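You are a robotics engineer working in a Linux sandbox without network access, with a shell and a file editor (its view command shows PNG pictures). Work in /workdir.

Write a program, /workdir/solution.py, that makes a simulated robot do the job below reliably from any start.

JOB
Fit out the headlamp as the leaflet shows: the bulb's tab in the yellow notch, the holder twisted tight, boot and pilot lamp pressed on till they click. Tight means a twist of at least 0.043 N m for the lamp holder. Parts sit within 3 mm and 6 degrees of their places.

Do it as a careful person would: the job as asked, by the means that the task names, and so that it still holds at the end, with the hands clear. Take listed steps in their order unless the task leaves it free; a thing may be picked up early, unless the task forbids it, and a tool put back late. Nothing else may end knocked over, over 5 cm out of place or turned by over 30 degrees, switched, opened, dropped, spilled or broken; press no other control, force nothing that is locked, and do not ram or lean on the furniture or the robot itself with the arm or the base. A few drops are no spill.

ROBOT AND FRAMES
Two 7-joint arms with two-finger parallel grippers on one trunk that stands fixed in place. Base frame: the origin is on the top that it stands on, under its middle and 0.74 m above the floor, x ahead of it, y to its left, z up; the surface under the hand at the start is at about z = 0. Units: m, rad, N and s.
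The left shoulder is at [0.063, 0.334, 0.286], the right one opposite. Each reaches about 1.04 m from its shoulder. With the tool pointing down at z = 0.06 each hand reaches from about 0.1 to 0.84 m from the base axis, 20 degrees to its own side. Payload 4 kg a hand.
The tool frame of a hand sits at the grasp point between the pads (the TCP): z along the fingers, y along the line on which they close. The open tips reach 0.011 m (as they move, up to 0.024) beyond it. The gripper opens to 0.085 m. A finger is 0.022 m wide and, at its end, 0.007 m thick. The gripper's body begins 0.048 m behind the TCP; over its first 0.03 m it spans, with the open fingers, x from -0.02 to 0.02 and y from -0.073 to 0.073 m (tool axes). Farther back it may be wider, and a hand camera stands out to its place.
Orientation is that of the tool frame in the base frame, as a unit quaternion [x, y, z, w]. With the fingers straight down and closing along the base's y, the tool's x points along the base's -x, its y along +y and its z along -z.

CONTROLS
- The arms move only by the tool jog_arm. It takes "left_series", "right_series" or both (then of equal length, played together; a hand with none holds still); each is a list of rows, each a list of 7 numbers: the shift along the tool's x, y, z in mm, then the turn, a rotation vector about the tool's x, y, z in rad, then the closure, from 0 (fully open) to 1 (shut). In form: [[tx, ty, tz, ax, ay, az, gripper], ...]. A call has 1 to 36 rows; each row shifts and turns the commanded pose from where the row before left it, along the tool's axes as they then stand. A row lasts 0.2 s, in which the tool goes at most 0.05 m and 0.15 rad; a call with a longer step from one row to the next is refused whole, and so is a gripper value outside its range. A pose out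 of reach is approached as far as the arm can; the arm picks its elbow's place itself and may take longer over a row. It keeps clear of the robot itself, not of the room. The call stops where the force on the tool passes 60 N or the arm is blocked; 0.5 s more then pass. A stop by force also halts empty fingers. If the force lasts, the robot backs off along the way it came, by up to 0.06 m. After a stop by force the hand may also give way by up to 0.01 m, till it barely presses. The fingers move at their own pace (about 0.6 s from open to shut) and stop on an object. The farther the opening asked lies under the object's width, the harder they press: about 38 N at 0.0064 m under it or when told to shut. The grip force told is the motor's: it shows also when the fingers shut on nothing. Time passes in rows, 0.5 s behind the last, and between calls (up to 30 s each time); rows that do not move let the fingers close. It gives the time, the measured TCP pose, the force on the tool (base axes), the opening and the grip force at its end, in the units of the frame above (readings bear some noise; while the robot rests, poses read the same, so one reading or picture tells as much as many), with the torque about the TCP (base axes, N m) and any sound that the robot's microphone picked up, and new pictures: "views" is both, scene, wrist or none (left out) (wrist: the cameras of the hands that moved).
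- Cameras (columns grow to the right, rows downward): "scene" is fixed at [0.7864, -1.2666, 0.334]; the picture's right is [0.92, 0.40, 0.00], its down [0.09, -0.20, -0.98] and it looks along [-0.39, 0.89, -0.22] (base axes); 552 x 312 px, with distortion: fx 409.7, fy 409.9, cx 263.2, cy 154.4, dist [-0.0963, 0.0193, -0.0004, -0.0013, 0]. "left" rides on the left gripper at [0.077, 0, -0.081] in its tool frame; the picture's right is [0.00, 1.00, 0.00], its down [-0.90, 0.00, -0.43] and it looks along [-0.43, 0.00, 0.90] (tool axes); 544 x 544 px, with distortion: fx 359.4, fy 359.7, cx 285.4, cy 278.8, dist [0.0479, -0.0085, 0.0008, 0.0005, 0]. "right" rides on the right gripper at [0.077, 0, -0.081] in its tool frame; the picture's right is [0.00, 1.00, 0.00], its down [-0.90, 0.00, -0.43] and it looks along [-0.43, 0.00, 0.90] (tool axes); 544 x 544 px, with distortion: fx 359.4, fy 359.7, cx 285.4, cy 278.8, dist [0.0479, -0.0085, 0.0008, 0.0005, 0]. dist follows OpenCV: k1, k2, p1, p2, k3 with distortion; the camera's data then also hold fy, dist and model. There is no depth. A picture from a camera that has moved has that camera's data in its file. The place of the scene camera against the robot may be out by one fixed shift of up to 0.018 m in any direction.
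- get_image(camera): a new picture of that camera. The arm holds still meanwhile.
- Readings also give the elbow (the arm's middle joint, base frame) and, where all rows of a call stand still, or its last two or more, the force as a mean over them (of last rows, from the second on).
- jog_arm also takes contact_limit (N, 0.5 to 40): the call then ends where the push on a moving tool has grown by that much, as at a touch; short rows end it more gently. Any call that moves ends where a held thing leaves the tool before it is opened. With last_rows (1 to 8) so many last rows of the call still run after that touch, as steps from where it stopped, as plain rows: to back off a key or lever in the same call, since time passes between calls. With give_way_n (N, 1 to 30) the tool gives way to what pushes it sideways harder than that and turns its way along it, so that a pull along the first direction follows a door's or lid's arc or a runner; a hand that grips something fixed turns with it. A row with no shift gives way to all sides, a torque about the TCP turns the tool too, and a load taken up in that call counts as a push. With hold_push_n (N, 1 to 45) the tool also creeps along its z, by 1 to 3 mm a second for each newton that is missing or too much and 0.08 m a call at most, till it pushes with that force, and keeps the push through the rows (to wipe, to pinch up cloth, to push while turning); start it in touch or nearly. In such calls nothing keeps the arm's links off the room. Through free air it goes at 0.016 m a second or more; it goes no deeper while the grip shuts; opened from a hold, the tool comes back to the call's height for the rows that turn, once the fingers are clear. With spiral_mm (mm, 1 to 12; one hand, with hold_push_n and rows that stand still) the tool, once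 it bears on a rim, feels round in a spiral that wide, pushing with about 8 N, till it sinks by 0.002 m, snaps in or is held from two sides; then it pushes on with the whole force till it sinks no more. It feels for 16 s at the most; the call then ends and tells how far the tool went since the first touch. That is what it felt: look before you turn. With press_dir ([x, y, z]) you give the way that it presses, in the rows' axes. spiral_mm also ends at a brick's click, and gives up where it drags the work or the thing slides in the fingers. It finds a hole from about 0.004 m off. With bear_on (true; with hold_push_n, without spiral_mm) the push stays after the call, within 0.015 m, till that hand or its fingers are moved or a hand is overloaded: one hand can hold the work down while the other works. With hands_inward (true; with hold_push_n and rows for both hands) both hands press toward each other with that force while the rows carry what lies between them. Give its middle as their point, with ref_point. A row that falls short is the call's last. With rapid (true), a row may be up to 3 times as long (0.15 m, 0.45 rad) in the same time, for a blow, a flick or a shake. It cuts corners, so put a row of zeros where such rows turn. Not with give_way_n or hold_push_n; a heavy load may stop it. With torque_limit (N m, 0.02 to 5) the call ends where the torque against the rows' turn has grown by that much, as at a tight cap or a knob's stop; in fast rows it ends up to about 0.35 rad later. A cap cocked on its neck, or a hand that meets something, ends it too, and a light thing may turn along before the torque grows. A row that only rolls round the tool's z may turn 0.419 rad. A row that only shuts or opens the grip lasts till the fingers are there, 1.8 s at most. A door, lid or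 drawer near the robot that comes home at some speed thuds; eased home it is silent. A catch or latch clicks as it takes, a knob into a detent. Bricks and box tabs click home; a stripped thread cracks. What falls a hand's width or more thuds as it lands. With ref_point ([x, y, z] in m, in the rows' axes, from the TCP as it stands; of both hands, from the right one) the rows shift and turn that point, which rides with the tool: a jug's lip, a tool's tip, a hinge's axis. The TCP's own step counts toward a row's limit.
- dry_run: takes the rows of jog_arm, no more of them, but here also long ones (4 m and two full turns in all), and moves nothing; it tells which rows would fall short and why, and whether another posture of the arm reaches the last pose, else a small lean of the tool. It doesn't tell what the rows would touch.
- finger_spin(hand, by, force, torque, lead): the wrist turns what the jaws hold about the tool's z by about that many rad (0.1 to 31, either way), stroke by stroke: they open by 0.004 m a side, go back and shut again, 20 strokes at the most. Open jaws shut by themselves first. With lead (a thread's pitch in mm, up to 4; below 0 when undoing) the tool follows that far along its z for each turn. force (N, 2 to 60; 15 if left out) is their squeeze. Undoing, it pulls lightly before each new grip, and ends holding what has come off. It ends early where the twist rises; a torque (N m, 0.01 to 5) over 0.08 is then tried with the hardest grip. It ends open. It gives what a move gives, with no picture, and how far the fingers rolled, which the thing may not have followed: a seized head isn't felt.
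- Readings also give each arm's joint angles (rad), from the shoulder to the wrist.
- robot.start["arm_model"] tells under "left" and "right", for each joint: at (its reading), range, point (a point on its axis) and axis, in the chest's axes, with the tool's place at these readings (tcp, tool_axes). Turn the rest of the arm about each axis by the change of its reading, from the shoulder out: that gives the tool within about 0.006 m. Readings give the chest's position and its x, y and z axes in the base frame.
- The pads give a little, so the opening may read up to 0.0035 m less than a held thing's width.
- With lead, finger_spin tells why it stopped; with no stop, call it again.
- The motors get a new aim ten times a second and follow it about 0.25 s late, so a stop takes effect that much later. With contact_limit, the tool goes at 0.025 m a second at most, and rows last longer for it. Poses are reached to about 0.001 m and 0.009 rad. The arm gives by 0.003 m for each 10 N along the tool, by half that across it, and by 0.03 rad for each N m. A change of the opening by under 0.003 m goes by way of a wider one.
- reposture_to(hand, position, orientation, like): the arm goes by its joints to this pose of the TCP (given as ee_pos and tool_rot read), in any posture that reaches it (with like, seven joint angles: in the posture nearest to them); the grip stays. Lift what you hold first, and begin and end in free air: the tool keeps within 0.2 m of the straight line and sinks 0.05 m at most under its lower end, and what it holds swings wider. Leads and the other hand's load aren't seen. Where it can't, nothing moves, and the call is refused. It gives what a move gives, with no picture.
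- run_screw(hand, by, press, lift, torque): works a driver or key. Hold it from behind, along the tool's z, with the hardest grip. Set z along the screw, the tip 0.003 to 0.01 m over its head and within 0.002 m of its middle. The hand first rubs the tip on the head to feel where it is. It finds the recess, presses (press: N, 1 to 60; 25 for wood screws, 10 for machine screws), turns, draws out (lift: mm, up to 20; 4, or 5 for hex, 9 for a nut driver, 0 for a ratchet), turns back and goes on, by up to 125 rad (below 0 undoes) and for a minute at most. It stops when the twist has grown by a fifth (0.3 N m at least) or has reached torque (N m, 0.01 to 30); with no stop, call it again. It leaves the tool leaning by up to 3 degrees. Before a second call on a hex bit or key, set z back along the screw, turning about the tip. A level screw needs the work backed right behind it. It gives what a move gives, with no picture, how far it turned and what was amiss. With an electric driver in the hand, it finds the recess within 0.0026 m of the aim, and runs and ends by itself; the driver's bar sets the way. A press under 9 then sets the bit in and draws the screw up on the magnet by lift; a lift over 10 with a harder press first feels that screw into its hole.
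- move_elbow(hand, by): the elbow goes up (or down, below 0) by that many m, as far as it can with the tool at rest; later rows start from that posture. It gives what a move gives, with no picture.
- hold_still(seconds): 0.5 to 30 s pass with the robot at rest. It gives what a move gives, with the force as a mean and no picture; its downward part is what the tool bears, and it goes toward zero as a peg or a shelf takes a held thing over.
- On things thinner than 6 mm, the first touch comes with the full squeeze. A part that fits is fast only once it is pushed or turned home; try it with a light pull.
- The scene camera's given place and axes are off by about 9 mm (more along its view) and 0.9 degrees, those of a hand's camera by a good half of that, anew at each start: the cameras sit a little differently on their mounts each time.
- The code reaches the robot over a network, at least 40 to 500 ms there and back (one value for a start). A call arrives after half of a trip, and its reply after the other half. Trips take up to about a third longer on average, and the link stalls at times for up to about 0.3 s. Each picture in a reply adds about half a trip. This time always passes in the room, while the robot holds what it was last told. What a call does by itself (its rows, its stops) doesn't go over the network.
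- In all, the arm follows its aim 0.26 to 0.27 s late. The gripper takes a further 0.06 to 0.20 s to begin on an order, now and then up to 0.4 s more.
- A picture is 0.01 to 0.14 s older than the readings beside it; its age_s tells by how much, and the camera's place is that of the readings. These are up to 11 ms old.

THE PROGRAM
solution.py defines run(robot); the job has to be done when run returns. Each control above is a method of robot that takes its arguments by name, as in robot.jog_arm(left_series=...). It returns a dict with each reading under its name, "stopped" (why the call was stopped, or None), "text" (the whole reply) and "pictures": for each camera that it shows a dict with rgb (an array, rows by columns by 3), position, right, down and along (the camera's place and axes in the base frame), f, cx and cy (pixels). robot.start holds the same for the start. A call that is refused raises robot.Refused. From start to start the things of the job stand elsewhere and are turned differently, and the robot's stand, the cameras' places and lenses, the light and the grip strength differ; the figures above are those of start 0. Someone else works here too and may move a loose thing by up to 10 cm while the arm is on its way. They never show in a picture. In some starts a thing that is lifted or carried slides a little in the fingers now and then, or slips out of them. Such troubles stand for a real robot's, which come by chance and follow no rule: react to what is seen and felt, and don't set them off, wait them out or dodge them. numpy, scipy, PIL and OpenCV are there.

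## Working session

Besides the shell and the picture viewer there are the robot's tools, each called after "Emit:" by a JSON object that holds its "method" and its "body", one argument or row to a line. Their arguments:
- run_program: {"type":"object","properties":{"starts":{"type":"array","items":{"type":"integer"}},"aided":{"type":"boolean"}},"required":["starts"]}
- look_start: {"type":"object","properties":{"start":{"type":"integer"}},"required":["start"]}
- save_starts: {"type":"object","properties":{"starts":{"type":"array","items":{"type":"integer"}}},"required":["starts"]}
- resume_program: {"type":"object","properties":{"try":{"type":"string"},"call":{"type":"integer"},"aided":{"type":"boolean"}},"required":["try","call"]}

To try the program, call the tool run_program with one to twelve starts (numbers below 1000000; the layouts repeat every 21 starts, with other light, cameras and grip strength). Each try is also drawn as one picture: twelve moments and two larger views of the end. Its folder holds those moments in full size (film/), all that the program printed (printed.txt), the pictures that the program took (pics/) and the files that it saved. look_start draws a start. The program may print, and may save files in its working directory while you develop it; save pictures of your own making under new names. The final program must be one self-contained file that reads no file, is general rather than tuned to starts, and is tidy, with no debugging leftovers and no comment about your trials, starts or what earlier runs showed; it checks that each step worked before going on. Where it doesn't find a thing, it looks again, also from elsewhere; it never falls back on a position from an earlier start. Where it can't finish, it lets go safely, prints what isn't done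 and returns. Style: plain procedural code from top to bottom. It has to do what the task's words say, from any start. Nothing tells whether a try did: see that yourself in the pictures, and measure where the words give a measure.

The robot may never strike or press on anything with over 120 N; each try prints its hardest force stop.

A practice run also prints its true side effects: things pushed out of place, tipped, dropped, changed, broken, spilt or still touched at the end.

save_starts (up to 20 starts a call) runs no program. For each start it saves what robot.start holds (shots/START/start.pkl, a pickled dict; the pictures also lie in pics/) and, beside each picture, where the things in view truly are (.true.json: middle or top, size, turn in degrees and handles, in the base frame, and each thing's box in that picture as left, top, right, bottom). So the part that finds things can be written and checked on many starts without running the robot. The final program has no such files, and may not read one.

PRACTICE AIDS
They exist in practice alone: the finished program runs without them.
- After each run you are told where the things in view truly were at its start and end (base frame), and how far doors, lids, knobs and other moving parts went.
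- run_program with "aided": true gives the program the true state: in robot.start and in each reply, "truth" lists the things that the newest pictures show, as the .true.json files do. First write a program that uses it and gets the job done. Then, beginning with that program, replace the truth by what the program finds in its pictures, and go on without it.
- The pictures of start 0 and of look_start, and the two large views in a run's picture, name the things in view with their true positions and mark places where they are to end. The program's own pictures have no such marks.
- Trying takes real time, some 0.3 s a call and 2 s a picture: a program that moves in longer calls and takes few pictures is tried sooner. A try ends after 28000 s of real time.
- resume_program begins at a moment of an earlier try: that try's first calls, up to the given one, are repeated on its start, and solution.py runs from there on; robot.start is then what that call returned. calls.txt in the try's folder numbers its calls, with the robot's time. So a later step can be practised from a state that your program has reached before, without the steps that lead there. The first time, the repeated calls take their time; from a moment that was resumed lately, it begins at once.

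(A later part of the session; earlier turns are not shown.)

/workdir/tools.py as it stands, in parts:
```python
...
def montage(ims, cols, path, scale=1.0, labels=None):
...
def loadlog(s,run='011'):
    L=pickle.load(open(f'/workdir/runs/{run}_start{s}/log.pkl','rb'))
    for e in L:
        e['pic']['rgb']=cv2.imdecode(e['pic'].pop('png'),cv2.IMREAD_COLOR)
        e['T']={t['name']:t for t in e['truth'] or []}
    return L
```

```bash
cd /workdir; cat src/f_arm.py src/g_plan.py
```

```text
# ---------------------------------------------------------------- what the arm can reach, and the room for the hand

DOWN = np.diag([-1.0, 1.0, -1.0])
UPPER_ARM, FOREARM, HAND = 0.4208, 0.3143, 0.3095
TRAVEL = 0.16
CELL = 3 * MM


def orient(yaw, lean=0.0):
    """Tool axes with the fingers down and closing level. A lean above 0 raises the camera's side."""
    return Rotation.from_euler("ZY", np.stack(np.broadcast_arrays(yaw, lean), -1)).as_matrix() @ DOWN


def yaw_of(tool):
    return bearing(tool[:, 1]) - math.pi / 2


def easy_yaw(point):
    """The yaw at which the wrist is in the middle of its range over this point."""
    return bearing(arm.shoulder - point)


def posture(tcp, tool):
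    """With the elbow up: how strained the arm is (0 at ease, 1 at a limit), and the roll of its last joint."""
    reach = tcp - HAND * tool[..., 2] - arm.shoulder
    distance, out = np.linalg.norm(reach, axis=-1), unit(reach)
    hinge = unit(np.cross(UP, out))
    rise = np.arccos(np.clip((UPPER_ARM ** 2 + distance ** 2 - FOREARM ** 2) / (2 * UPPER_ARM * distance), -1, 1))
    forearm = unit(reach - UPPER_ARM * (out * np.cos(rise)[..., None] + np.cross(out, hinge) * np.sin(rise)[..., None]))
    wrist = unit(np.cross(forearm, tool[..., 2]))
    bend, swivel = np.arccos(np.clip([dot(forearm, tool[..., 2]), dot(wrist, hinge)], -1, 1))
    roll = np.arctan2(dot(wrist, tool[..., 0]), -dot(wrist, tool[..., 1]))
    limits = [(distance, 0.31, 0.255), (distance, 0.67, 0.725), (bend, 1.7, 2.0), (bend, 0.5, 0.1), (swivel, 1.3, 2.2),
              (np.abs(roll), 1.7, 2.75)]
    return np.max([np.maximum((value - easy) / (hard - easy), 0) for value, easy, hard in limits], 0), roll


def note_ground(views):
    """Adds what the views show as bare table or mat to the map."""
    for view in views:
        tints = tint(view)
        not_paper = np.maximum(ramp(tints[..., 2] + 0.07 * tints[..., 0], -0.035, -0.02), ramp(tints[..., 1], -0.15, -0.25))
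        bare = sample(likeness(tints, GROUND) * not_paper * clear_of_fingers(view), project(view, table.grid))
        table.bare |= (bare > 0.5) & (unit(table.grid - view.eye) @ view.axes[:, 2] > 0.55)
    note_bare(lamp.at, LAMP_RIM + 4 * MM)


def note_bare(centre, radius):
    """Takes a thing that is known by its shape off the map, and works out how deep each cell lies within other things."""
    table.bare |= apart(table.grid, centre) < radius
    bare, square = table.bare.astype(np.uint8), np.ones((3, 3), np.uint8)
    bare = cv2.morphologyEx(cv2.morphologyEx(bare, cv2.MORPH_OPEN, square), cv2.MORPH_CLOSE, square)
    patches = cv2.connectedComponents(bare)[1]
    bare = patches == np.bincount(patches[bare > 0]).argmax()
    table.depth = (distance_transform_edt(~bare) - distance_transform_edt(bare)) * CELL


def intrusion(points, work):
    """How deep the points lie within the things round the place of work; below 0 where they are clear.
    A thing on the map is taken as low, or as leaning back from its edge like the leaflet."""
    cells, z = np.clip((points - table.grid[0, 0])[..., :2] / CELL, 0, len(table.grid) - 1), points[..., 2]
    depth = sample(table.depth, cells) - np.where(z > 55 * MM, z / 2, 0)
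    posts = [(lamp.at, LAMP_RIM, 0.02), (lamp.at, 0.05, 0.04), (lamp.at, 0.025, 0.1), (socket_place(), 0.01, 0.062),
             (arm.shoulder, 0.06, 0.4)] + [(part.place, 0.025, part.height) for part in PARTS if part.place is not None]
    for centre, radius, top in posts:
        if apart(centre, work) > 0.02:
            depth = np.maximum(depth, np.minimum(radius - apart(points, centre), top - z))
    return depth


def hand_points(opening):
    """Points on the outside of the hand, in the tool frame, and the room that each should have."""
    gap, tip = opening / 2, finger_tip(opening)
    fingers = [(x, gap + y, tip + z) for y, z, half in ((0, 0, 11 * MM), (7 * MM, 0, 11 * MM), (13 * MM, -12 * MM, 8 * MM),
                                                        (20 * MM, -38 * MM, 11 * MM)) for x in (-half, 0, half)]
    body = [(x, y, -0.048) for x in (-0.02, 0.02) for y in (0, gap + 0.03)]
    fittings = [(0.1, 0.015, -0.075), (0.1, 0.015, -0.11), (0.06, 0, -0.075), (0.09, 0.015, -0.15), (-0.06, 0.015, -0.085)]
    wrist = [(x, y, z) for x, y in ((0.045, 0), (0, 0.045), (-0.045, 0)) for z in (-0.08, -0.15, -0.23, -0.31)]
    points = np.array(fingers + body + fittings + wrist)
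    room = np.where(np.arange(len(points)) < len(fingers), 7 * MM, 15 * MM)
    return np.concatenate([points, points * [1, -1, 1]]), np.concatenate([room, room])


def crowding(tcp, tool, opening, work):
    """0 where the hand has room, 1 where it touches a thing or the table."""
    points, room = hand_points(opening)
    points = tcp[..., None, :] + points @ np.swapaxes(tool, -1, -2)
    low = np.where(room > 10 * MM, 3 * MM - points[..., 2], -1)
    return np.maximum(np.maximum(intrusion(points, work), low) / room + 1, 0).max(-1)


def awkwardness(tcp, tool, opening, work):
    """The cost of coming down on these poses from the travel height."""
    strain, roll = posture(tcp, tool)
    strain = np.maximum(strain, posture(tcp * [1, 1, 0] + UP * TRAVEL, tool)[0])
    crowded = crowding(tcp, tool, opening, work)
    lean = np.arccos(np.clip(-tool[..., 2, 2], -1, 1))
    return (2 * strain ** 2 + 20 * (strain > 1) + 1.5 * np.minimum(crowded, 3) ** 2 + 5 * (crowded > 1)
            + 1.5 * lean ** 2 + 0.02 * roll ** 2)


# ---------------------------------------------------------------- moving the arm

STILL = [0.0] * 6


def reading(name):
    return arm.reply[f"{arm.hand}_{name}"]


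def note(reply):
    arm.reply = reply
    arm.tcp, arm.tool = np.array(reading("ee_pos")), Rotation.from_quat(reading("tool_rot")).as_matrix()
    arm.aim = arm.tcp, arm.tool


def jog(rows, **options):
    """Plays rows of shift and turn with the grip as it is. Gives why they were stopped, or None."""
    note(arm.robot.jog_arm(**{f"{arm.hand}_series": [[*map(float, row), arm.closure] for row in rows]}, **options))
    return arm.reply["stopped"]


def path(start, tcp, tool, step):
    """Places and axes along a straight line; the hand turns the way round that its wrist allows."""
    swing = wrap(yaw_of(tool) - yaw_of(arm.aim[1]))
    if abs(swing) > 0.1:
        roll = reading("joint angles")[6] * (1 if arm.hand == "right" else -1)
        swing = wrap(swing, posture(tcp, tool)[1] - roll + wrap(easy_yaw(tcp) - easy_yaw(start)) - math.pi)
    lean = Rotation.from_matrix(arm.aim[1].T @ turn(-swing * UP) @ tool).as_rotvec()
    count = math.ceil(max(1, np.linalg.norm(tcp - start) / step, (abs(swing) + np.linalg.norm(lean)) / 0.14))
    shares = np.linspace(0, 1, count + 1)[:, None]
    return start + shares * (tcp - start), turn(shares * swing * UP) @ arm.aim[1] @ turn(shares * lean)


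def move(tcp, tool=None, step=0.04, **options):
    """Goes to a pose. Tells whether it arrived."""
    tool = arm.aim[1] if tool is None else tool
    places, axes = path(arm.aim[0], tcp, tool, step)
    rows = [[*(axes[k].T @ (places[k + 1] - places[k]) / MM), *Rotation.from_matrix(axes[k].T @ axes[k + 1]).as_rotvec()]
            for k in range(len(places) - 1)]
    if any(jog(rows[k:k + 36], **options) for k in range(0, len(rows), 36)):
        return False
    miss = np.linalg.norm(arm.tcp - tcp)
    if miss < 3 * MM:
        arm.aim = (arm.tcp + tcp) / 2, tool
    return miss < 10 * MM


def rise(height=TRAVEL):
    return arm.tcp[2] > height - 0.01 or move(at_height(arm.tcp, height))


def travel(tcp, tool):
    """Goes up and then across to above a pose, high enough to pass over everything on the way."""
    for height in np.arange(TRAVEL, 0.33, 0.04):
        places, axes = path(at_height(arm.tcp, height), at_height(tcp, height), tool, 0.03)
        if crowding(places, axes, reading("opening"), tcp).max() < 1:
            break
    return rise(height) and move(at_height(tcp, height), tool)


def set_opening(width):
    """Sets the opening for the next rows."""
    arm.closure = float(np.clip(1 - width / 0.085, 0, 1))


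def fingers(width):
    aim = arm.aim
    set_opening(width)
    if not jog([STILL]):
        arm.aim = aim


def raise_elbow():
    if abs(reading("joint angles")[2]) > 0.55:
        note(arm.robot.move_elbow(hand=arm.hand, by=0.3))


def look():
    picture = arm.robot.get_image(camera=arm.hand)["pictures"][arm.hand]
    return make_view(picture, arm.tcp, arm.tool, reading("opening"))

# ---------------------------------------------------------------- choosing how to take a part, and where to

YAWS = np.radians(np.arange(0, 360, 10))
LEANS = np.radians([0, 8, -8, 16, -16, 24, -24, 30, -30, 36, -36, 45, -45, 55, -55, 62])


def wanted_turn(part):
    """Where the bulb's tab and the holder's red terminal are to point as they go in."""
    return lamp.yaw + lamp.notch if part in (BULB, HOLDER) else None


def foot_height(part, tilt):
    return resting(part, 0, 0, abs(tilt), 0)[0][2]


def pad_place(part, grip, slant, floors, aside):
    """The part's foot and axis in the tool frame where the pads hold the longest stretch of it, or None.
    slant is the part's tilt against the tool; floors are (the tool's lean, the pads' least height over the foot)."""
    width, bottom, top = np.array(grip) * MM
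    tip, axis = finger_tip(width), np.array([-math.sin(slant), 0, -math.cos(slant)])
    x, depth = (values.ravel() for values in np.meshgrid(np.arange(-14, 15) * MM, np.arange(-4, 22, 0.5) * MM))
    feet = np.column_stack([x, 0 * x, tip - depth]) - axis * (bottom + top) / 2
    line = feet[:, None] + np.linspace(bottom, top, 23)[:, None] * axis
    stretch = (top - bottom) * ((np.abs(line[..., 0]) < 10 * MM) & (line[..., 2] < tip)).mean(1)
    rim = [(across, 0, tip) for across in np.linspace(-11 * MM, 11 * MM, 7)]
    rim += [(side * 11 * MM, 0, tip - back) for side in (-1, 1) for back in np.linspace(0, 0.036, 10)]
    pad = np.array(rim) - feet[:, None]
    along, off = pad @ axis, np.abs(np.cross(axis, pad)[..., 1])
    for radius, low, high, _ in part.stack:
        if radius * MM > width / 2 + 1.2 * MM:
            stretch[((off < radius * MM) & (along > (low - 2.5) * MM) & (along < (high + 2.5) * MM)).any(1)] = 0
    for lean, least in floors:
        stretch[(pad @ [math.sin(lean), 0, -math.cos(lean)] < least).any(1)] = 0
    best = np.argmax(stretch - 0.2 * np.abs(x - aside) - 0.05 * depth)
    if stretch[best] < 4 * MM:
        return None
    return Bag(foot=feet[best], axis=axis, width=width, stretch=stretch[best], turn=None)


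def free_spots(near):
    """Roomy places on the bare table within easy reach."""
    grid, spots = table.grid[::4, ::4] + UP * 0.01, []
    score = np.minimum(-intrusion(grid, near), 0.08) - 0.1 * apart(grid, near)
    score[(np.abs(apart(grid, arm.shoulder) - 0.45) > 0.15) | (apart(grid, table.mat) < 1.7 * MAT_HALF)] = -1
    for _ in range(6):
        spots.append(at_height(grid[np.unravel_index(score.argmax(), score.shape)], 0))
        score[apart(grid, spots[-1]) < 0.07] = -1
    return spots


def endings(part, tilt):
    """What to do with a part that has this tilt: (on the headlamp, its new tilt, the price of the detour)."""
    if tilt < 0.5:
        return [(True, 0.0, 0)]
    lying = [(False, math.radians(rest), 7 + rest / 90) for rest in part.tilts if math.radians(rest) < tilt + 0.15]
    standing = [(False, math.radians(rest), (5 if part is BULB else 2) + rest / 30) for rest in {0, part.slack}]
    return [(True, 0.0, 0)] + standing + lying


def lamp_costs(part, held, lean, yaws):
    tools = orient(yaws, lean)
    return awkwardness(station(part) + UP * part.seat - tools @ held.foot, tools, part.opening, station(part))


def table_goal(part, held, lean, spots):
    """The easiest of these places to put the part down with this lean: the cost, the spot and the yaw."""
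    tools, options = orient(YAWS, lean), []
    axes = tools @ held.axis
    tilt = math.acos(np.clip(axes[0, 2], -1, 1))
    for spot in spots:
        feet = (spot - axes * part.middle) * [1, 1, 0] + UP * foot_height(part, tilt)
        costs = awkwardness(feet - tools @ held.foot, tools, part.opening, spot)
        if tilt > 1:
            next_tools = orient(np.arctan2(-axes[:, 1], -axes[:, 0]), -0.5)
            costs += awkwardness(spot + UP * 0.03 + 0 * feet, next_tools, part.opening, spot)
        options.append((costs.min(), spot, YAWS[costs.argmin()]))
    return min(options, key=lambda option: option[0])


def holds(part, pose):
    """All ways to hold the part: the yaws, the lean, the part in the hand, the ending with its lean, and a price."""
    tilt, direction = tilt_of(pose), bearing(pose.axis)
    if tilt < 0.5:
        sides = [(YAWS, 0.0)]
    elif tilt > 2.6:
        sides = [(YAWS, math.pi), (YAWS, -math.pi)]
    else:
        sides = [(np.array([direction]), tilt), (np.array([direction + math.pi]), -tilt)]
    for (yaws, signed), lean, (on_lamp, new_tilt, price) in itertools.product(sides, LEANS, endings(part, tilt)):
        slant = signed - lean
        new_lean = math.copysign(new_tilt, signed) - slant
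        if abs(new_lean) > math.radians(part.steepest if on_lamp else 65) + 0.01:
            continue
        floors = [(lean, 2.5 * MM - foot_height(part, signed)),
                  (new_lean, part.tips if on_lamp else 2.5 * MM - foot_height(part, new_tilt))]
        for grip in part.grips[:1] if on_lamp or tilt < 2.6 else part.grips:
            for aside in (0, -5 * MM, 5 * MM) if abs(slant) < 0.5 else (0,):
                if held := pad_place(part, grip, slant, floors, aside):
                    yield yaws, lean, held, on_lamp, new_lean, price + 60 * abs(aside) + 150 * max(0, 10 * MM - held.stretch)


def choose_grasp(part, pose):
    """The best way to take the part and to put it on the headlamp or, where it can't go there yet, on the table."""
    middle, best = middle_of(part, pose), None
    spots = free_spots(middle) if tilt_of(pose) > 0.5 else []
    for yaws, lean, held, on_lamp, new_lean, price in holds(part, pose):
        tools = orient(yaws, lean)
        tcps = middle - tools @ middle_of(part, held)
        costs = price + awkwardness(tcps, tools, part.opening, middle)
        costs += sum(10 * (apart(tcps, tcp) < 0.02) * (np.abs(wrap(2 * (yaws - yaw))) < 0.8) for tcp, yaw in part.blocked)
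        if best and costs.min() > best.cost:
            continue
        if on_lamp:
            free = lamp_costs(part, held, new_lean, YAWS) + {BULB.name: 4, HOLDER.name: 1.5}.get(part.name, 0)
            goal_costs, goal_yaws = np.full(len(yaws), free.min()), np.full(len(yaws), YAWS[free.argmin()])
            spot, aligned = None, np.zeros(len(yaws), bool)
            if pose.turn is not None:
                turned = yaws + wanted_turn(part) - pose.turn
                turned_costs = lamp_costs(part, held, new_lean, turned)
                aligned = turned_costs < goal_costs
                goal_costs, goal_yaws = np.minimum(turned_costs, goal_costs), np.where(aligned, turned, goal_yaws)
        else:
            goal_costs, spot, goal_yaw = table_goal(part, held, new_lean, spots)
            goal_yaws, aligned = np.full(len(yaws), goal_yaw), np.zeros(len(yaws), bool)
        k = np.argmin(costs + goal_costs)
        if best is None or (costs + goal_costs)[k] < best.cost:
            best = Bag(cost=(costs + goal_costs)[k], tool=tools[k], held=held, spot=spot, aligned=aligned[k],
                       new_tool=orient(goal_yaws[k], new_lean))
    return best
```

```bash
cd /workdir; cat src/h_look.py src/i_steps.py; cat dev/wrap.py
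```

```text
# ---------------------------------------------------------------- looking for things

def choose_arm(robot):
    """Takes the arm on the mat's side. Gives the mat's rough place, or None."""
    arm.robot, arm.closure, arm.load = robot, 0.0, None
    cam.at = np.array([0.077, 0, -0.081])
    cam.axes = turn([0, -math.atan2(0.43, 0.9), 0]) @ turn(UP * math.pi / 2)
    pictures = robot.start["pictures"]
    mats = [mat for name in ("left", "right", "scene") if (mat := find_mat(make_view(pictures[name])))]
    for hand, lean, yaw in itertools.product(("right", "left"), (0, 0.4), (0, -1.2, 1.2, -2.3, 2.3)):
        if not mats:
            use_arm(hand)
            if rise(0.31) and move(arm.tcp, orient(easy_yaw(arm.tcp) + yaw, lean)) and (mat := find_mat(look())):
                mats.append(mat)
    if mats:
        use_arm("left" if mats[0].middle[1] > 0 else "right")
    return mats[0].middle if mats else None


def use_arm(hand):
    start = arm.robot.start
    arm.hand, arm.shoulder = hand, at_height(start["arm_model"][hand]["point"][0], start["chest position"][2])
    note(getattr(arm, "reply", start))


def survey(middle):
    """Six views from high over a point, all round it."""
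    views, way = [], -math.copysign(1, posture(arm.tcp, arm.tool)[1])
    set_opening(0.085)
    rise(0.3)
    for k, (height, aside) in enumerate(((0.3, 0.05), (0.23, -0.04), (0.28, -0.06), (0.23, 0.04), (0.28, 0.06), (0.24, -0.05))):
        tool = orient(easy_yaw(middle) + way * math.radians(52 * k - 130), 0.15 * (k % 2))
        move(at_height(middle, height) + tool[:, 1] * aside, tool)
        views.append(look())
        if k == 2:
            raise_elbow()
    return views


def get_bearings(middle):
    """Calibrates the camera, and finds the headlamp, its notch, the free table and the parts. Tells whether it did."""
    for _ in range(3):
        views = survey(middle)
        mat = calibrate(views)
        if mat is None:
            middle = next((seen.middle for view in views if (seen := find_mat(view))), middle)
            continue
        learn_table(views, *mat)
        table.mat = middle = lamp.at = mat[0]
        lamp.yaw_known = False
        if find_lamp(views, middle, 0.15) and (notch := yellow_notch(views)) is not None:
            lamp.notch = notch - lamp.yaw
            table.grid = ground_grid(middle, 0.5, 0, CELL)
            table.bare = np.zeros(table.grid.shape[:2], bool)
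            note_ground(views)
            for part in PARTS:
                part.place = next(iter(sightings(part, views, middle, 0.45)), None)
            return True
    return False


def look_round(point, sides=(-50, 50)):
    """Close views of a point, with the wrist turned by so many degrees from the middle of its range."""
    out, distance = -heading(easy_yaw(point)), apart(point, arm.shoulder)
    lean = math.asin(np.clip((distance - np.clip(distance, 0.27, 0.62)) / 0.45, -0.6, 0.6))
    views, roll = [], math.degrees(posture(arm.tcp, arm.tool)[1])
    for degrees in sorted(sides, key=lambda side: abs(side - roll)):
        travel(point - out * 0.14 * math.tan(lean), turn(np.cross(out, UP) * lean) @ orient(easy_yaw(point) + math.radians(degrees)))
        views.append(look())
    note_ground(views)
    return views


def see_lamp():
    """Finds the headlamp from where the hand is, or else from higher up. Tells whether it did."""
    if find_lamp([look()], lamp.at, 0.12):
        return True
    views = []
    for degrees in (-60, 60):
        rise(0.24)
        move(at_height(lamp.at, 0.24), orient(easy_yaw(lamp.at) + math.radians(degrees)))
        views.append(look())
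    return find_lamp(views, lamp.at, 0.2)


def locate_on_lamp(part):
    for sides in ((-50, 50), (-110, 0, 110)):
        views = look_round(lamp.at, sides)
        find_lamp(views, lamp.at, 0.12)
        if pose := find_on_lamp(part, views):
            pose.views, pose.on_lamp = views, True
            return pose
    return None


def locate_near(part, places):
    """Looks at each of these places, and follows up what it sees from there."""
    for _ in range(len(places) + 2):
        if not places:
            break
        near = places.pop(0)
        views = look_round(near)
        poses = [pose for spot in sightings(part, views, near, 0.16)[:2] if (pose := fit_part(part, views, spot))]
        if poses:
            pose = max(poses, key=lambda pose: pose.quality)
            if apart(middle_of(part, pose), near) < 0.05:
                pose.views, pose.on_lamp = views, False
                return pose
            places.insert(0, middle_of(part, pose))
    return None


def locate(part):
    """The part's pose and turn, looked for where it was last, then all over the table; or None."""
    set_opening(part.opening)
    known = part.place is not None
    pose = locate_on_lamp(part) if known and apart(part.place, station(part)) < 0.03 else None
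    pose = pose or known and locate_near(part, [part.place, part.place])
    if not pose:
        views = survey(table.mat)
        find_lamp(views, lamp.at, 0.15)
        ring = [place for place in circle(table.mat, 0.24, DEGREES[::40]) if intrusion(place[None], place) < 0.02]
        pose = locate_near(part, sightings(part, views, table.mat, 0.48)[:3]) or locate_on_lamp(part) or locate_near(part, ring)
    if not pose:
        return None
    part.place = middle_of(part, pose)
    pose.turn = part_turn(part, pose.views, pose)
    if part is BULB and pose.turn is None and tilt_of(pose) < 0.5:
        pose.turn = part_turn(part, pose.views + look_round(part.place, (-130, 130)), pose)
    for share in (0.2, 0.5, 0.8):
        note_bare(pose.foot + pose.axis * part.height * share, part.radius + 4 * MM)
    return pose

# ---------------------------------------------------------------- handling a part

TIGHT = 0.07


def pick(part, pose, tool, held):
    """Comes down over the part, watching that it stays there, and grips it. Tells whether it has it."""
    def grip_point():
        return middle_of(part, pose) - tool @ middle_of(part, held)

    set_opening(part.opening)
    travel(grip_point(), tool)
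    move(grip_point() + UP * 0.045, tool)
    if not find_again(part, look(), pose):
        return False
    move(grip_point(), tool, step=0.012, contact_limit=4)
    if np.linalg.norm(arm.tcp - grip_point()) > 4 * MM:
        part.blocked.append((grip_point(), yaw_of(tool)))
        return False
    if not find_again(part, look(), pose):
        return False
    if np.linalg.norm(arm.tcp - grip_point()) > 1.5 * MM:
        move(grip_point(), tool, step=0.004, contact_limit=4)
    fingers(held.width - 11 * MM)
    if abs(reading("opening") - held.width) > 4 * MM:
        fingers(part.opening)
        return False
    middle = arm.tool.T @ (middle_of(part, pose) - arm.tcp) * [1, 0, 1]
    held.axis = unit(arm.tool.T @ pose.axis * [1, 0, 1])
    held.foot = middle - held.axis * part.middle
    held.turn = None if pose.turn is None else pose.turn - yaw_of(arm.tool)
    arm.load = part, held
    return True


def holding(part, held):
    """Tells whether the part is still between the fingers, and notes where it was last."""
    if arm.load:
        part.place = at_height(arm.tcp, 0)
        if reading("opening") < held.width - 5 * MM:
            arm.load = None
    return arm.load is not None


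def let_go(part):
    fingers(part.opening)
    arm.load = None
    rise()


def check_hold(part, held):
    """Looks whether the part has slid or turned in the fingers, and brings held up to date. Gives the view."""
    view = look()
    pose = find_in_hand(part, view, Bag(foot=arm.tcp + arm.tool @ held.foot, axis=arm.tool @ held.axis))
    if pose.quality > 0.6:
        held.foot, held.axis = arm.tool.T @ (pose.foot - arm.tcp), arm.tool.T @ pose.axis
        if held.turn is not None and tilt_of(pose) < 0.5:
            held.turn = part_turn(part, [view], pose, held.turn + yaw_of(arm.tool)) - yaw_of(arm.tool)
    return view


def slant_of(held):
    return math.atan2(-held.axis[0], -held.axis[2])


def set_down(part, held, spot, tool):
    """Puts the held part on the table with the tilt that it has in this tool pose."""
    tilt = slant_of(held) + math.atan2(tool[2, 0], -tool[2, 2])
    travel(spot, tool)
    for height in (0.03, 6 * MM):
        if not holding(part, held):
            return
        check_hold(part, held)
        tool = orient(yaw_of(tool), wrap(tilt - slant_of(held)))
        foot = at_height(spot - tool @ held.axis * part.middle, foot_height(part, tilt) + height)
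        move(foot - tool @ held.foot, tool, **({"contact_limit": 3} if height < 0.01 else {}))
    if not arm.reply["stopped"]:
        move(arm.aim[0] - UP * 0.014, step=1 * MM, contact_limit=1.5)
    let_go(part)
    part.place = spot


def lamp_pose(part, held, grasp, height):
    """The tool pose that holds the part upright over its place with its foot at this height."""
    tool = orient(wanted_turn(part) - held.turn if grasp.aligned else yaw_of(grasp.new_tool), -slant_of(held))
    return station(part) + UP * (height + part.middle) - tool @ middle_of(part, held), tool


def line_up(part, held, grasp):
    """Brings the part to just over its place, by looking at both. Tells whether it got there."""
    for _ in range(5):
        move(*lamp_pose(part, held, grasp, part.entry))
        if not holding(part, held):
            return False
        if not find_lamp([check_hold(part, held)], lamp.at, 0.01) and abs(slant_of(held)) < 0.5:
            return False
        tcp, tool = lamp_pose(part, held, grasp, part.entry)
        askew = Rotation.from_matrix(tool.T @ arm.tool).magnitude()
        if apart(tcp + tool @ held.foot, arm.tcp + arm.tool @ held.foot) < 1 * MM and askew < 0.035:
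            break
    return True


def push(part, force, **options):
    """Presses straight down with this force, and notes a click."""
    jog([STILL] * 9, hold_push_n=force, press_dir=(arm.tool.T @ -UP).tolist(), **options)
    sounds = [line for line in arm.reply["text"].splitlines() if line.startswith("heard")]
    part.fast = part.fast or part in (BOOT, PILOT) and any("snap" in line or "click" in line for line in sounds)


def press_home(part):
    """Presses the boot or the pilot lamp harder until it clicks."""
    for force in (18, 26):
        if not part.fast:
            push(part, force)


def insert(part, held, grasp):
    """Carries the part to the headlamp, lowers it into its place and lets go. Tells whether it is out of the hand."""
    def proud():
        return (arm.tcp + arm.tool @ held.foot)[2] - part.seat

    for attempt in range(4):
        tcp, tool = lamp_pose(part, held, grasp, part.entry)
        travel(tcp, orient(yaw_of(tool), np.clip(-slant_of(held), -0.45, 0.45)))
        if not holding(part, held):
            return True
        if not see_lamp():
            return False
        check_hold(part, held)
        tcp, tool = lamp_pose(part, held, grasp, part.entry)
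        if apart(tcp, arm.tcp) > 0.015 or abs(slant_of(held)) > 0.45:
            travel(tcp, tool)
        if not line_up(part, held, grasp):
            continue
        free = move(*lamp_pose(part, held, grasp, part.seat + 12 * MM), step=0.012, contact_limit=6)
        if free and part is BULB and grasp.aligned:
            check_hold(part, held)
            move(*lamp_pose(part, held, grasp, part.seat + 8 * MM), contact_limit=4)
        push(part, part.push, **({"spiral_mm": 3} if attempt and not free else {}))
        if not part.fast and proud() > 5 * MM and holding(part, held):
            check_hold(part, held)
        if part.fast or proud() < 6 * MM:
            if part in (BOOT, PILOT):
                press_home(part)
            let_go(part)
            part.place = station(part)
            return True
    return not holding(part, held)


def tighten(pose):
    """Grips the holder where it sits and twists it clockwise, under a push, until it resists enough."""
    held = pad_place(HOLDER, HOLDER.grips[0], 0, [(0, HOLDER.tips)], 0)
    if not pick(HOLDER, pose, orient(easy_yaw(lamp.at) + math.radians(105)), held):
        return
    start = yaw_of(arm.tool)
    if not HOLDER.twisted:
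        jog([STILL] * 2 + [[0, 0, 0, 0, 0, 0.2]] * 14, hold_push_n=HOLDER.push, torque_limit=0.25)
    HOLDER.twisted = True
    while not HOLDER.fast and wrap(start - yaw_of(arm.tool), -0.5) < 3.8 and holding(HOLDER, held):
        before = yaw_of(arm.tool)
        if jog([[0, 0, 0, 0, 0, 0.025]] * 20, hold_push_n=HOLDER.push, torque_limit=TIGHT):
            jog([[0, 0, 0, 0, 0, 0.02]] + [STILL] * 4, hold_push_n=HOLDER.push)
            HOLDER.fast = reading("ft_torque")[2] > TIGHT
        if abs(wrap(before - yaw_of(arm.tool))) < 0.005:
            break
    let_go(HOLDER)


def is_home(part, pose):
    """Whether the part sits finished in its place."""
    off = np.linalg.norm(middle_of(part, pose) - station(part) - UP * (part.home + part.middle))
    if DEBUG: print('      home?',part.name,(middle_of(part, pose) - station(part) - UP * (part.home + part.middle))*1000,round(np.degrees(tilt_of(pose)),1),part.fast, None if pose.turn is None else round(np.degrees(wrap(pose.turn-wanted_turn(part)))))
    if not pose.on_lamp or off > 2.5 * MM or tilt_of(pose) > math.radians(5):
        return False
    if part is BULB:
        return pose.turn is not None and abs(wrap(pose.turn - wanted_turn(part))) < math.radians(4)
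    return part.fast


def fit(part):
    """Finds the part and does whatever it needs next, until it is home. Tells whether it is."""
    for _ in range(10):
        rise()
        raise_elbow()
        pose = locate(part)
        if pose is None:
            print(f"The {part.name} is nowhere to be seen.")
            return False
        if is_home(part, pose):
            return True
        sits = pose.on_lamp and part is not BULB and pose.foot[2] < part.seat + 6 * MM and tilt_of(pose) < 0.15
        if sits and part is HOLDER:
            HOLDER.fast = False
            tighten(pose)
            continue
        grasp = choose_grasp(part, pose)
        if grasp and grasp.cost > 5:
            look_round(part.place, (-130, 0, 130))
            grasp = choose_grasp(part, pose)
        if DEBUG: print('   grasp',part.name,round(grasp.cost,1),'spot',grasp.spot,grasp.aligned,round(np.degrees(slant_of(grasp.held))))
        if not grasp or not pick(part, pose, grasp.tool, grasp.held):
            continue
        if sits:
            press_home(part)
            let_go(part)
        elif grasp.spot is not None:
            set_down(part, grasp.held, grasp.spot, grasp.new_tool)
        elif not insert(part, grasp.held, grasp):
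            return False
    return False


def put_away():
    """Sets down whatever is in the hand, and leaves the hand open and clear."""
    if arm.load:
        part, held = arm.load
        lean = float(np.clip(-slant_of(held), -0.6, 1.1))
        _, spot, yaw = table_goal(part, held, lean, free_spots(arm.tcp))
        set_down(part, held, spot, orient(yaw, lean))
    rise(0.2)


def run(robot):
    left = list(PARTS)
    for part in PARTS:
        part.place, part.blocked, part.fast, part.twisted = None, [], False, False
    try:
        middle = choose_arm(robot)
        if middle is not None and get_bearings(middle):
            while left and fit(left[0]):
                print(f"The {left.pop(0).name} is fitted.")
        else:
            print("The headlamp is nowhere to be seen.")
    except robot.Refused as refusal:
        print(f"The robot refused a move: {refusal}")
    put_away()
    if left:
        print("Not done: " + ", ".join(part.name for part in left) + ".")

# ================================================================ development wrapper
import pickle, sys, time, builtins, traceback
np.set_printoptions(suppress=True, precision=2, linewidth=220)
DEBUG = True
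_log, _lines, _short, _T = [], [], [], {}
def print(*a):
    s = ' '.join(str(x) for x in a); _lines.append(s)
    if not s.startswith(' '): _short.append(s)
_N = {'bulb': 'headlamp bulb', 'lamp holder': 'lamp holder', 'dust boot': 'dust boot', 'pilot lamp': 'pilot lamp'}
def _stack():
    f, names = sys._getframe(2), []
    while f:
        n = f.f_code.co_name
        if n not in ('run', '_run', '<module>', '<genexpr>', 'wrapped', 'jog', '_jog', 'move') and f.f_globals is globals(): names.append(n)
        f = f.f_back
    return '<'.join(names[:3])
_cur = Bag(part=None)
def look():
    r = arm.robot.get_image(camera=arm.hand); p = dict(r['pictures'][arm.hand])
    v = make_view(p, arm.tcp, arm.tool, reading('opening'))
    p['png'] = cv2.imencode('.png', p.pop('rgb'))[1]
    for t in r.get('truth') or []: _T[t['name']] = t
    name = (_cur.part.name if _cur.part else '') + '/' + (lambda: _stack())().replace('look<', '').replace('<lambda><', '')
    _log.append(dict(name=name, pic=p, truth=r.get('truth'), hand=arm.hand, r={k: x for k, x in arm.reply.items() if k not in ('pictures', 'truth', 'arm_model')}))
    t = {t['name']: t for t in r.get('truth') or []}.get(_N[_cur.part.name]) if _cur.part else None
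    print('  look', len(_log) - 1, name, '' if not t else 'TRUE %s yaw %s tilt %s foot %s' % (t['centre'], t['yaw'], t['tilt'], t['foot_top_z'][0]))
    return v
_jog = jog
_SKIP = ('left_', 'right_', 'chest', 'time_s', 'truth')
def jog(rows, **o):
    s = _jog(rows, **o); r = arm.reply
    extra = [l[:110] for l in r['text'].split('\n') if not l.startswith(_SKIP) and 'joints allow' not in l]
    print('  %.1f' % r['time_s'], _stack(), len(rows), {k: x for k, x in o.items() if k != 'press_dir'} or '', np.round(arm.tcp * 1000, 1), 'yaw %.0f lean %.0f' % (np.degrees(yaw_of(arm.tool)), np.degrees(np.arctan2(arm.tool[2, 0], -arm.tool[2, 2]))), 'F', reading('ft_force'), 'Mz', reading('ft_torque')[2], 'op', reading('opening'), 'j', np.round(reading('joint angles'), 1).tolist(), extra or '')
    if 'left the tool' in r['text']: print('t%.0f SLIP' % r['time_s'])
    elif s and 'contact' not in s and 'torque' not in s and 'push' not in s: print('t%.0f STOP %s' % (r['time_s'], s[:80]))
    if 'out of reach' in r['text']: print('t%.0f short in %s' % (r['time_s'], _stack()))
    return s
def _trace(name, say):
    f = globals()[name]
    def wrapped(*a, **k):
        if name == 'fit': _cur.part = a[0]
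        t0 = time.process_time(); out = f(*a, **k)
        s = say(a, out)
        if s is not None: print(s)
        return out
    globals()[name] = wrapped
_trace('fit', lambda a, o: None)
_trace('locate', lambda a, o: 't%.0f %s %s' % (arm.reply['time_s'], a[0].name[:6], o and '%s %s tilt %.0f q%.1f' % ('lamp' if o.on_lamp else 'at', np.round(o.foot * 1000), np.degrees(tilt_of(o)), o.quality)))
_trace('pick', lambda a, o: None if o else 'pick failed')
_trace('line_up', lambda a, o: None if o else 'line_up failed')
_trace('check_hold', lambda a, o: '   held %s slant %.1f turn %s' % (np.round(a[1].foot * 1000, 1), np.degrees(slant_of(a[1])), a[1].turn and round(np.degrees(wrap(a[1].turn)), 1)))
_trace('find_lamp', lambda a, o: '   lamp %s %s %.1f' % (o, np.round(lamp.at * 1000, 1), np.degrees(getattr(lamp, 'yaw', 0))))
_trace('choose_grasp', lambda a, o: o and ((' ' if o.cost < 1 else '') + 'grasp cost %.1f lean %.0f->%.0f %s' % (o.cost, np.degrees(np.arctan2(o.tool[2, 0], -o.tool[2, 2])), np.degrees(np.arctan2(o.new_tool[2, 0], -o.new_tool[2, 2])), 'lamp' if o.spot is None else np.round(o.spot * 1000))))
_run = run
def run(robot):
    try:
        _run(robot)
    except Exception:
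        print(traceback.format_exc()[-700:])
    finally:
        pickle.dump(_log, open('log.pkl', 'wb')); open('trace.txt', 'w').write('\n'.join(_lines))
        builtins.print('\n'.join(_short), '\nt', arm.reply['time_s'], 'cpu %.0f' % time.process_time(), 'pics', len(_log))
```

```bash
cd /workdir; cat tools.py | head -80; cat dev/h.py; cat dev/t_plan.py; ls dev runs | head -100
```

```text
import numpy as np, cv2, pickle, json, glob
from PIL import Image
def montage(ims, cols, path, scale=1.0, labels=None):
    h=max(i.shape[0] for i in ims); w=max(i.shape[1] for i in ims)
    rows=(len(ims)+cols-1)//cols
    out=np.zeros((rows*h,cols*w,3),np.uint8)
    for k,i in enumerate(ims):
        if i.ndim==2: i=np.dstack([i]*3)
        i=np.ascontiguousarray(i).copy()
        if labels: cv2.putText(i,str(labels[k]),(4,18),0,0.6,(255,255,0),2)
        r,c=divmod(k,cols); out[r*h:r*h+i.shape[0],c*w:c*w+i.shape[1]]=i
    if scale!=1: out=cv2.resize(out,None,fx=scale,fy=scale,interpolation=cv2.INTER_AREA if scale<1 else cv2.INTER_CUBIC)
    Image.fromarray(out).save(path)
def load(s): return pickle.load(open(f'/workdir/shots/{s}/start.pkl','rb'))
def proj(p,X):
    X=np.atleast_2d(X)-np.array(p['position'])
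    R=np.array([p['right'],p['down'],p['along']])
    c=X@R.T; x=c[:,0]/c[:,2]; y=c[:,1]/c[:,2]
    k1,k2,p1,p2,k3=p['dist']; r2=x*x+y*y; g=1+k1*r2+k2*r2*r2+k3*r2**3
    xd=x*g+2*p1*x*y+p2*(r2+2*x*x); yd=y*g+p1*(r2+2*y*y)+2*p2*x*y
    return np.c_[p['f']*xd+p['cx'],p['fy']*yd+p['cy']]
def truth(s,c='scene'): return {x['name']:x for x in json.load(open(f'/workdir/shots/{s}/pics/000_{c}.true.json'))['things']}
def loadlog(s,run='011'):
    L=pickle.load(open(f'/workdir/runs/{run}_start{s}/log.pkl','rb'))
    for e in L:
        e['pic']['rgb']=cv2.imdecode(e['pic'].pop('png'),cv2.IMREAD_COLOR)
        e['T']={t['name']:t for t in e['truth'] or []}
    return L
import os; os.environ['OMP_NUM_THREADS']=os.environ['OPENBLAS_NUM_THREADS']='1'
import sys,glob,time; sys.path.insert(0,'/workdir')
from tools import *
for f in sorted(glob.glob('/workdir/src/[a-z]_*.py')): exec(compile(open(f).read(),f,'exec'))
np.set_printoptions(suppress=True,precision=2,linewidth=220)
ALL=(2,3,4,7,8,10,11,12,13,15,16,20)
def nominal(e):
    h=e['hand']; p=np.array(e['r'][h+'_ee_pos']); R=Rotation.from_quat(e['r'][h+'_tool_rot']).as_matrix()
    v=make_view(e['pic']); u,_,w=np.linalg.svd(R.T@v.axes); cam.at=R.T@(v.eye-p); cam.axes=u@w
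def mk(e):
    h=e['hand']; v=make_view(e['pic'],np.array(e['r'][h+'_ee_pos']),Rotation.from_quat(e['r'][h+'_tool_rot']).as_matrix(),e['r'][h+'_opening']); v.name=e['name']; v.T=e['T']; return v
def prep(s,run='011'):
    L=loadlog(s,run); nominal(L[0]); V=[mk(e) for e in L[:6]]
    m=calibrate(V); V+=[mk(e) for e in L[6:]]
    if 'learn_table' in globals(): learn_table(V[:6],*m)
    return V,m
NAMES={'headlamp bulb':BULB,'lamp holder':HOLDER,'dust boot':BOOT,'pilot lamp':PILOT}
def prep(s,run='011'):
    L=loadlog(s,run); nominal(L[0]); V=[mk(e) for e in L[:6]]
    m=calibrate(V)
    Z=turn([0,0,(m[1]-math.pi/4)]); cam.at,cam.axes=Z@cam.at,Z@cam.axes
    V=[mk(e) for e in L]; m=(m[0],math.pi/4)
    learn_table(V[:6],*m)
    return V,m
def tpose(t):
    y=math.radians(t['yaw']); c=np.array([*t['centre'][:2],t['foot_top_z'][0]])
    if t['name']=='headlamp bulb': c=c-0.0015*heading(y-np.pi/2)
    return c,y
def draw(part,foot,axis,v,size=300,half=0.035):
    c=foot+axis*part.height/2; u=project(v,c); d=(c-v.eye)@v.axes[:,2]; s=size/(2*half*v.lens[0,0]/d)
    im=cv2.warpAffine(v.rgb.astype(np.uint8),np.array([[s,0,size/2-s*u[0]],[0,s,size/2-s*u[1]]]),(size,size),flags=cv2.INTER_CUBIC)
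    for q in outline(part,foot,axis,v)[0][::2]:
        x,y=np.round((q-u)*s+size/2).astype(int)
        if 0<=x<size and 0<=y<size: im[y,x]=(255,0,255)
    return im
exec(open('/workdir/dev/h.py').read())
def setup(s):
    V,m=prep(s); lamp.__dict__.clear(); find_lamp(V[:6],m[0],0.12); lamp.notch=wrap(yellow_notch(V[:6])-lamp.yaw)
    arm.shoulder=np.array([0.06,0.33*np.sign(m[0][1]),0.286]); table.mat=m[0]; table.grid=ground_grid(m[0],0.48,0,CELL); table.bare=np.zeros(table.grid.shape[:2],bool)
    note_ground(V[:6]+[v for v in V if v.name.endswith('look1')]); T={}
    for v in V[:6]: T.update(v.T)
    for n,p in NAMES.items(): p.place=np.array(T[n]['centre']); p.blocked=[]
    return V,T
def lean_of(R): return np.degrees(np.arctan2(R[2,0],-R[2,2]))
def show(part,pose,tag=''):
    t0=time.time(); g=choose_grasp(part,pose); mid=middle_of(part,pose)
    if g is None: print('  ',part.name,tag,None); return
    goal=station(part) if g.spot is None else g.spot
    print('  %-11s %s r%.0f cost %.1f roll %4.0f lean %3.0f -> %s roll %4.0f lean %3.0f al %d stretch %.1f foot %s w%.0f t %.1f'%(part.name,tag,apart(mid,arm.shoulder)*1000,g.cost,np.degrees(wrap(yaw_of(g.tool)-easy_yaw(mid))),lean_of(g.tool),'lamp' if g.spot is None else 'r%.0f tilt %.0f'%(apart(g.spot,arm.shoulder)*1000,np.degrees(np.arccos(np.clip((g.new_tool@g.held.axis)[2],-1,1)))),np.degrees(wrap(yaw_of(g.new_tool)-easy_yaw(goal))),lean_of(g.new_tool),g.aligned,g.held.stretch*1000,np.round(g.held.foot[::2]*1000),g.held.width*1000,time.time()-t0))
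    return g
if __name__=='__main__' and len(sys.argv)>1:
  for s in map(int,sys.argv[1].split(',')):
    V,T=setup(s); print(s)
    for n,part in NAMES.items():
        c,y=tpose(T[n]); pose=Bag(foot=c,axis=UP,turn={'bulb':y-np.pi/2,'lamp holder':y+np.pi/2}.get(part.name))
        if T[n]['tilt']>10:
            f,a=resting(part,0.228,-0.356,np.radians(76),np.radians(207)); pose=Bag(foot=f,axis=a,turn=None)
        part.place=middle_of(part,pose)
        for z in (0.2,0.5,0.8): note_bare(pose.foot+pose.axis*part.height*z,part.radius+0.004)
        show(part,pose)
dev:
aided_solution.py
cal_study.py
colours.py
crops.py
e1.py
h.py
lib0.py
lib1.py
prof.py
prof2.py
runs
shape.py
t_false.py
t_false2.py
t_fit.py
t_hand.py
t_hy.py
t_lay.py
t_map.py
t_plan.py
t_ring.py
t_scene.py
t_sight.py
t_turn.py
t_turn2.py
t_turn3.py
t_turn4.py
t_turn5.py
t_x.py
tmp
wrap.py

runs:
002_start1
004_start0
005_start0
006_start0
006_start6
007_start0
008_start0
009_start0
010_start0
011_start10
011_start11
011_start12
011_start13
011_start15
011_start16
011_start2
011_start20
011_start3
011_start4
011_start7
011_start8
012_start0
012_start16
012_start3
```

```bash
cd /workdir; cat > dev/t_v.py <<'E'
exec(open('/workdir/dev/h.py').read())
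s,run=int(sys.argv[1]),sys.argv[2]; ks=list(map(int,sys.argv[3].split(',')))
L=loadlog(s,run)
montage([L[k]['pic']['rgb'] for k in ks],min(len(ks),int(sys.argv[4]) if len(sys.argv)>4 else 3),'/workdir/tmp/v.png',scale=float(sys.argv[5]) if len(sys.argv)>5 else 0.8,labels=[f"{k} {L[k]['name'][:28]}" for k in ks])
E
python dev/t_v.py 16 012 45,47,48; grep -n "look 4[4-9]" -A6 runs/012_start16/trace.txt | cut -c1-220 | head -70
```

```text
341:  look 44 dust boot/look_round<locate_on_lamp TRUE [0.474, -0.502, 0.07] yaw -97.0 tilt 0 foot 0.055
342-   rim [ 473.53 -502.46   16.7 ] [ 473.94 -502.05   16.7 ] 0.93333334 1.6342907
343-   socket 1.7517462 0.90359 50.15665571110385
344-   lamp True [ 473.9 -502.     0. ] -45.3
345-      on lamp 0 [ 0.07 -0.14  0.72] [-0.37  0.35] 0.71 0.79
346-      on lamp 4 [-0.04 -0.1   1.07] [-1.06  0.95] 0.71 0.77
347-      on lamp 8 [-0.04 -0.28  7.73] [ 0.13 -0.24] 0.55 0.44
--
353:  look 45 pilot lamp/look_round<locate_near TRUE [0.351, -0.342, 0.019] yaw 90.0 tilt 1 foot 0.0
354-  177.1 travel<look_round<locate_near 13  [ 349.6 -341.1  162.5] yaw -132 lean -0 F [-0.3, -0.5, -0.7] Mz -0.01 op 0.0344 j [-0.0, 0.2, -0.0, 2.2, 0.0, 0.8, 0.9] 
355:  look 46 pilot lamp/look_round<locate_near TRUE [0.351, -0.342, 0.019] yaw 90.0 tilt 1 foot 0.0
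356-      sighting pilot lamp [ 349.77 -343.72   25.  ] 0.7
357-      hyp [ 350.43 -342.59] [ 0. -0.] 0.9 0.89 0.71
358-      hyp [ 346.69 -337.32] [180.  -0.] -0.5 0.29 0.37
359-      hyp [ 350.91 -335.62] [ 90.01 245.77] 0.2 0.54 0.37
360-      hyp [ 349.68 -340.87] [90.02 66.18] 0.3 0.55 0.32
361-      hyp [ 346.16 -338.73] [90.01 98.12] -0.2 0.54 0.37
--
369:  look 47 pilot lamp/pick<fit TRUE [0.351, -0.342, 0.019] yaw 90.0 tilt 1 foot 0.0
370-      again [ 0.28 -0.47] 0.44 0.57
371-  183.9 pick<fit 4 {'contact_limit': 4} [ 348.7 -344.9   47.7] yaw -120 lean -8 F [0.9, -0.5, -0.1] Mz 0.01 op 0.0342 j [0.1, 0.5, 0.0, 2.3, 0.3, 0.4, 0.7] 
372:  look 48 pilot lamp/pick<fit TRUE [0.351, -0.342, 0.019] yaw 90.0 tilt 1 foot 0.0
373-      again [-0.2  -0.33] -0.67 0.43
374-pick failed
375-  185.4 rise<fit 3  [ 348.  -343.3  159.9] yaw -120 lean -8 F [-0.2, 0.4, 0.3] Mz 0.03 op 0.0344 j [0.0, 0.2, -0.1, 2.2, 0.2, 0.8, 0.8] 
376-  186.8 travel<look_round<locate_near 3  [ 351.4 -343.3  159.8] yaw -132 lean -0 F [0.5, -0.7, -0.2] Mz 0.02 op 0.034 j [-0.1, 0.2, -0.0, 2.2, 0.0, 0.8, 0.9] 
377:  look 49 pilot lamp/look_round<locate_near TRUE [0.351, -0.342, 0.019] yaw 90.0 tilt 1 foot 0.0
378-  190.2 travel<look_round<locate_near 13  [ 351.3 -343.2  159.8] yaw -232 lean -0 F [-0.7, -0.1, -1.0] Mz 0.01 op 0.0344 j [0.2, 0.2, 0.3, 2.2, -0.1, 0.8, -0.8] 
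379-  look 50 pilot lamp/look_round<locate_near TRUE [0.351, -0.342, 0.019] yaw 90.0 tilt 1 foot 0.0
380-      sighting pilot lamp [ 350.43 -342.59   25.  ] 0.71
381-      sighting pilot lamp [ 196.43 -496.59   25.  ] 0.12
382-      sighting pilot lamp [ 364.43 -288.59   25.  ] 0.1
383-      hyp [ 350.72 -342.67] [ 0. -0.] 1.1 0.91 0.69
```

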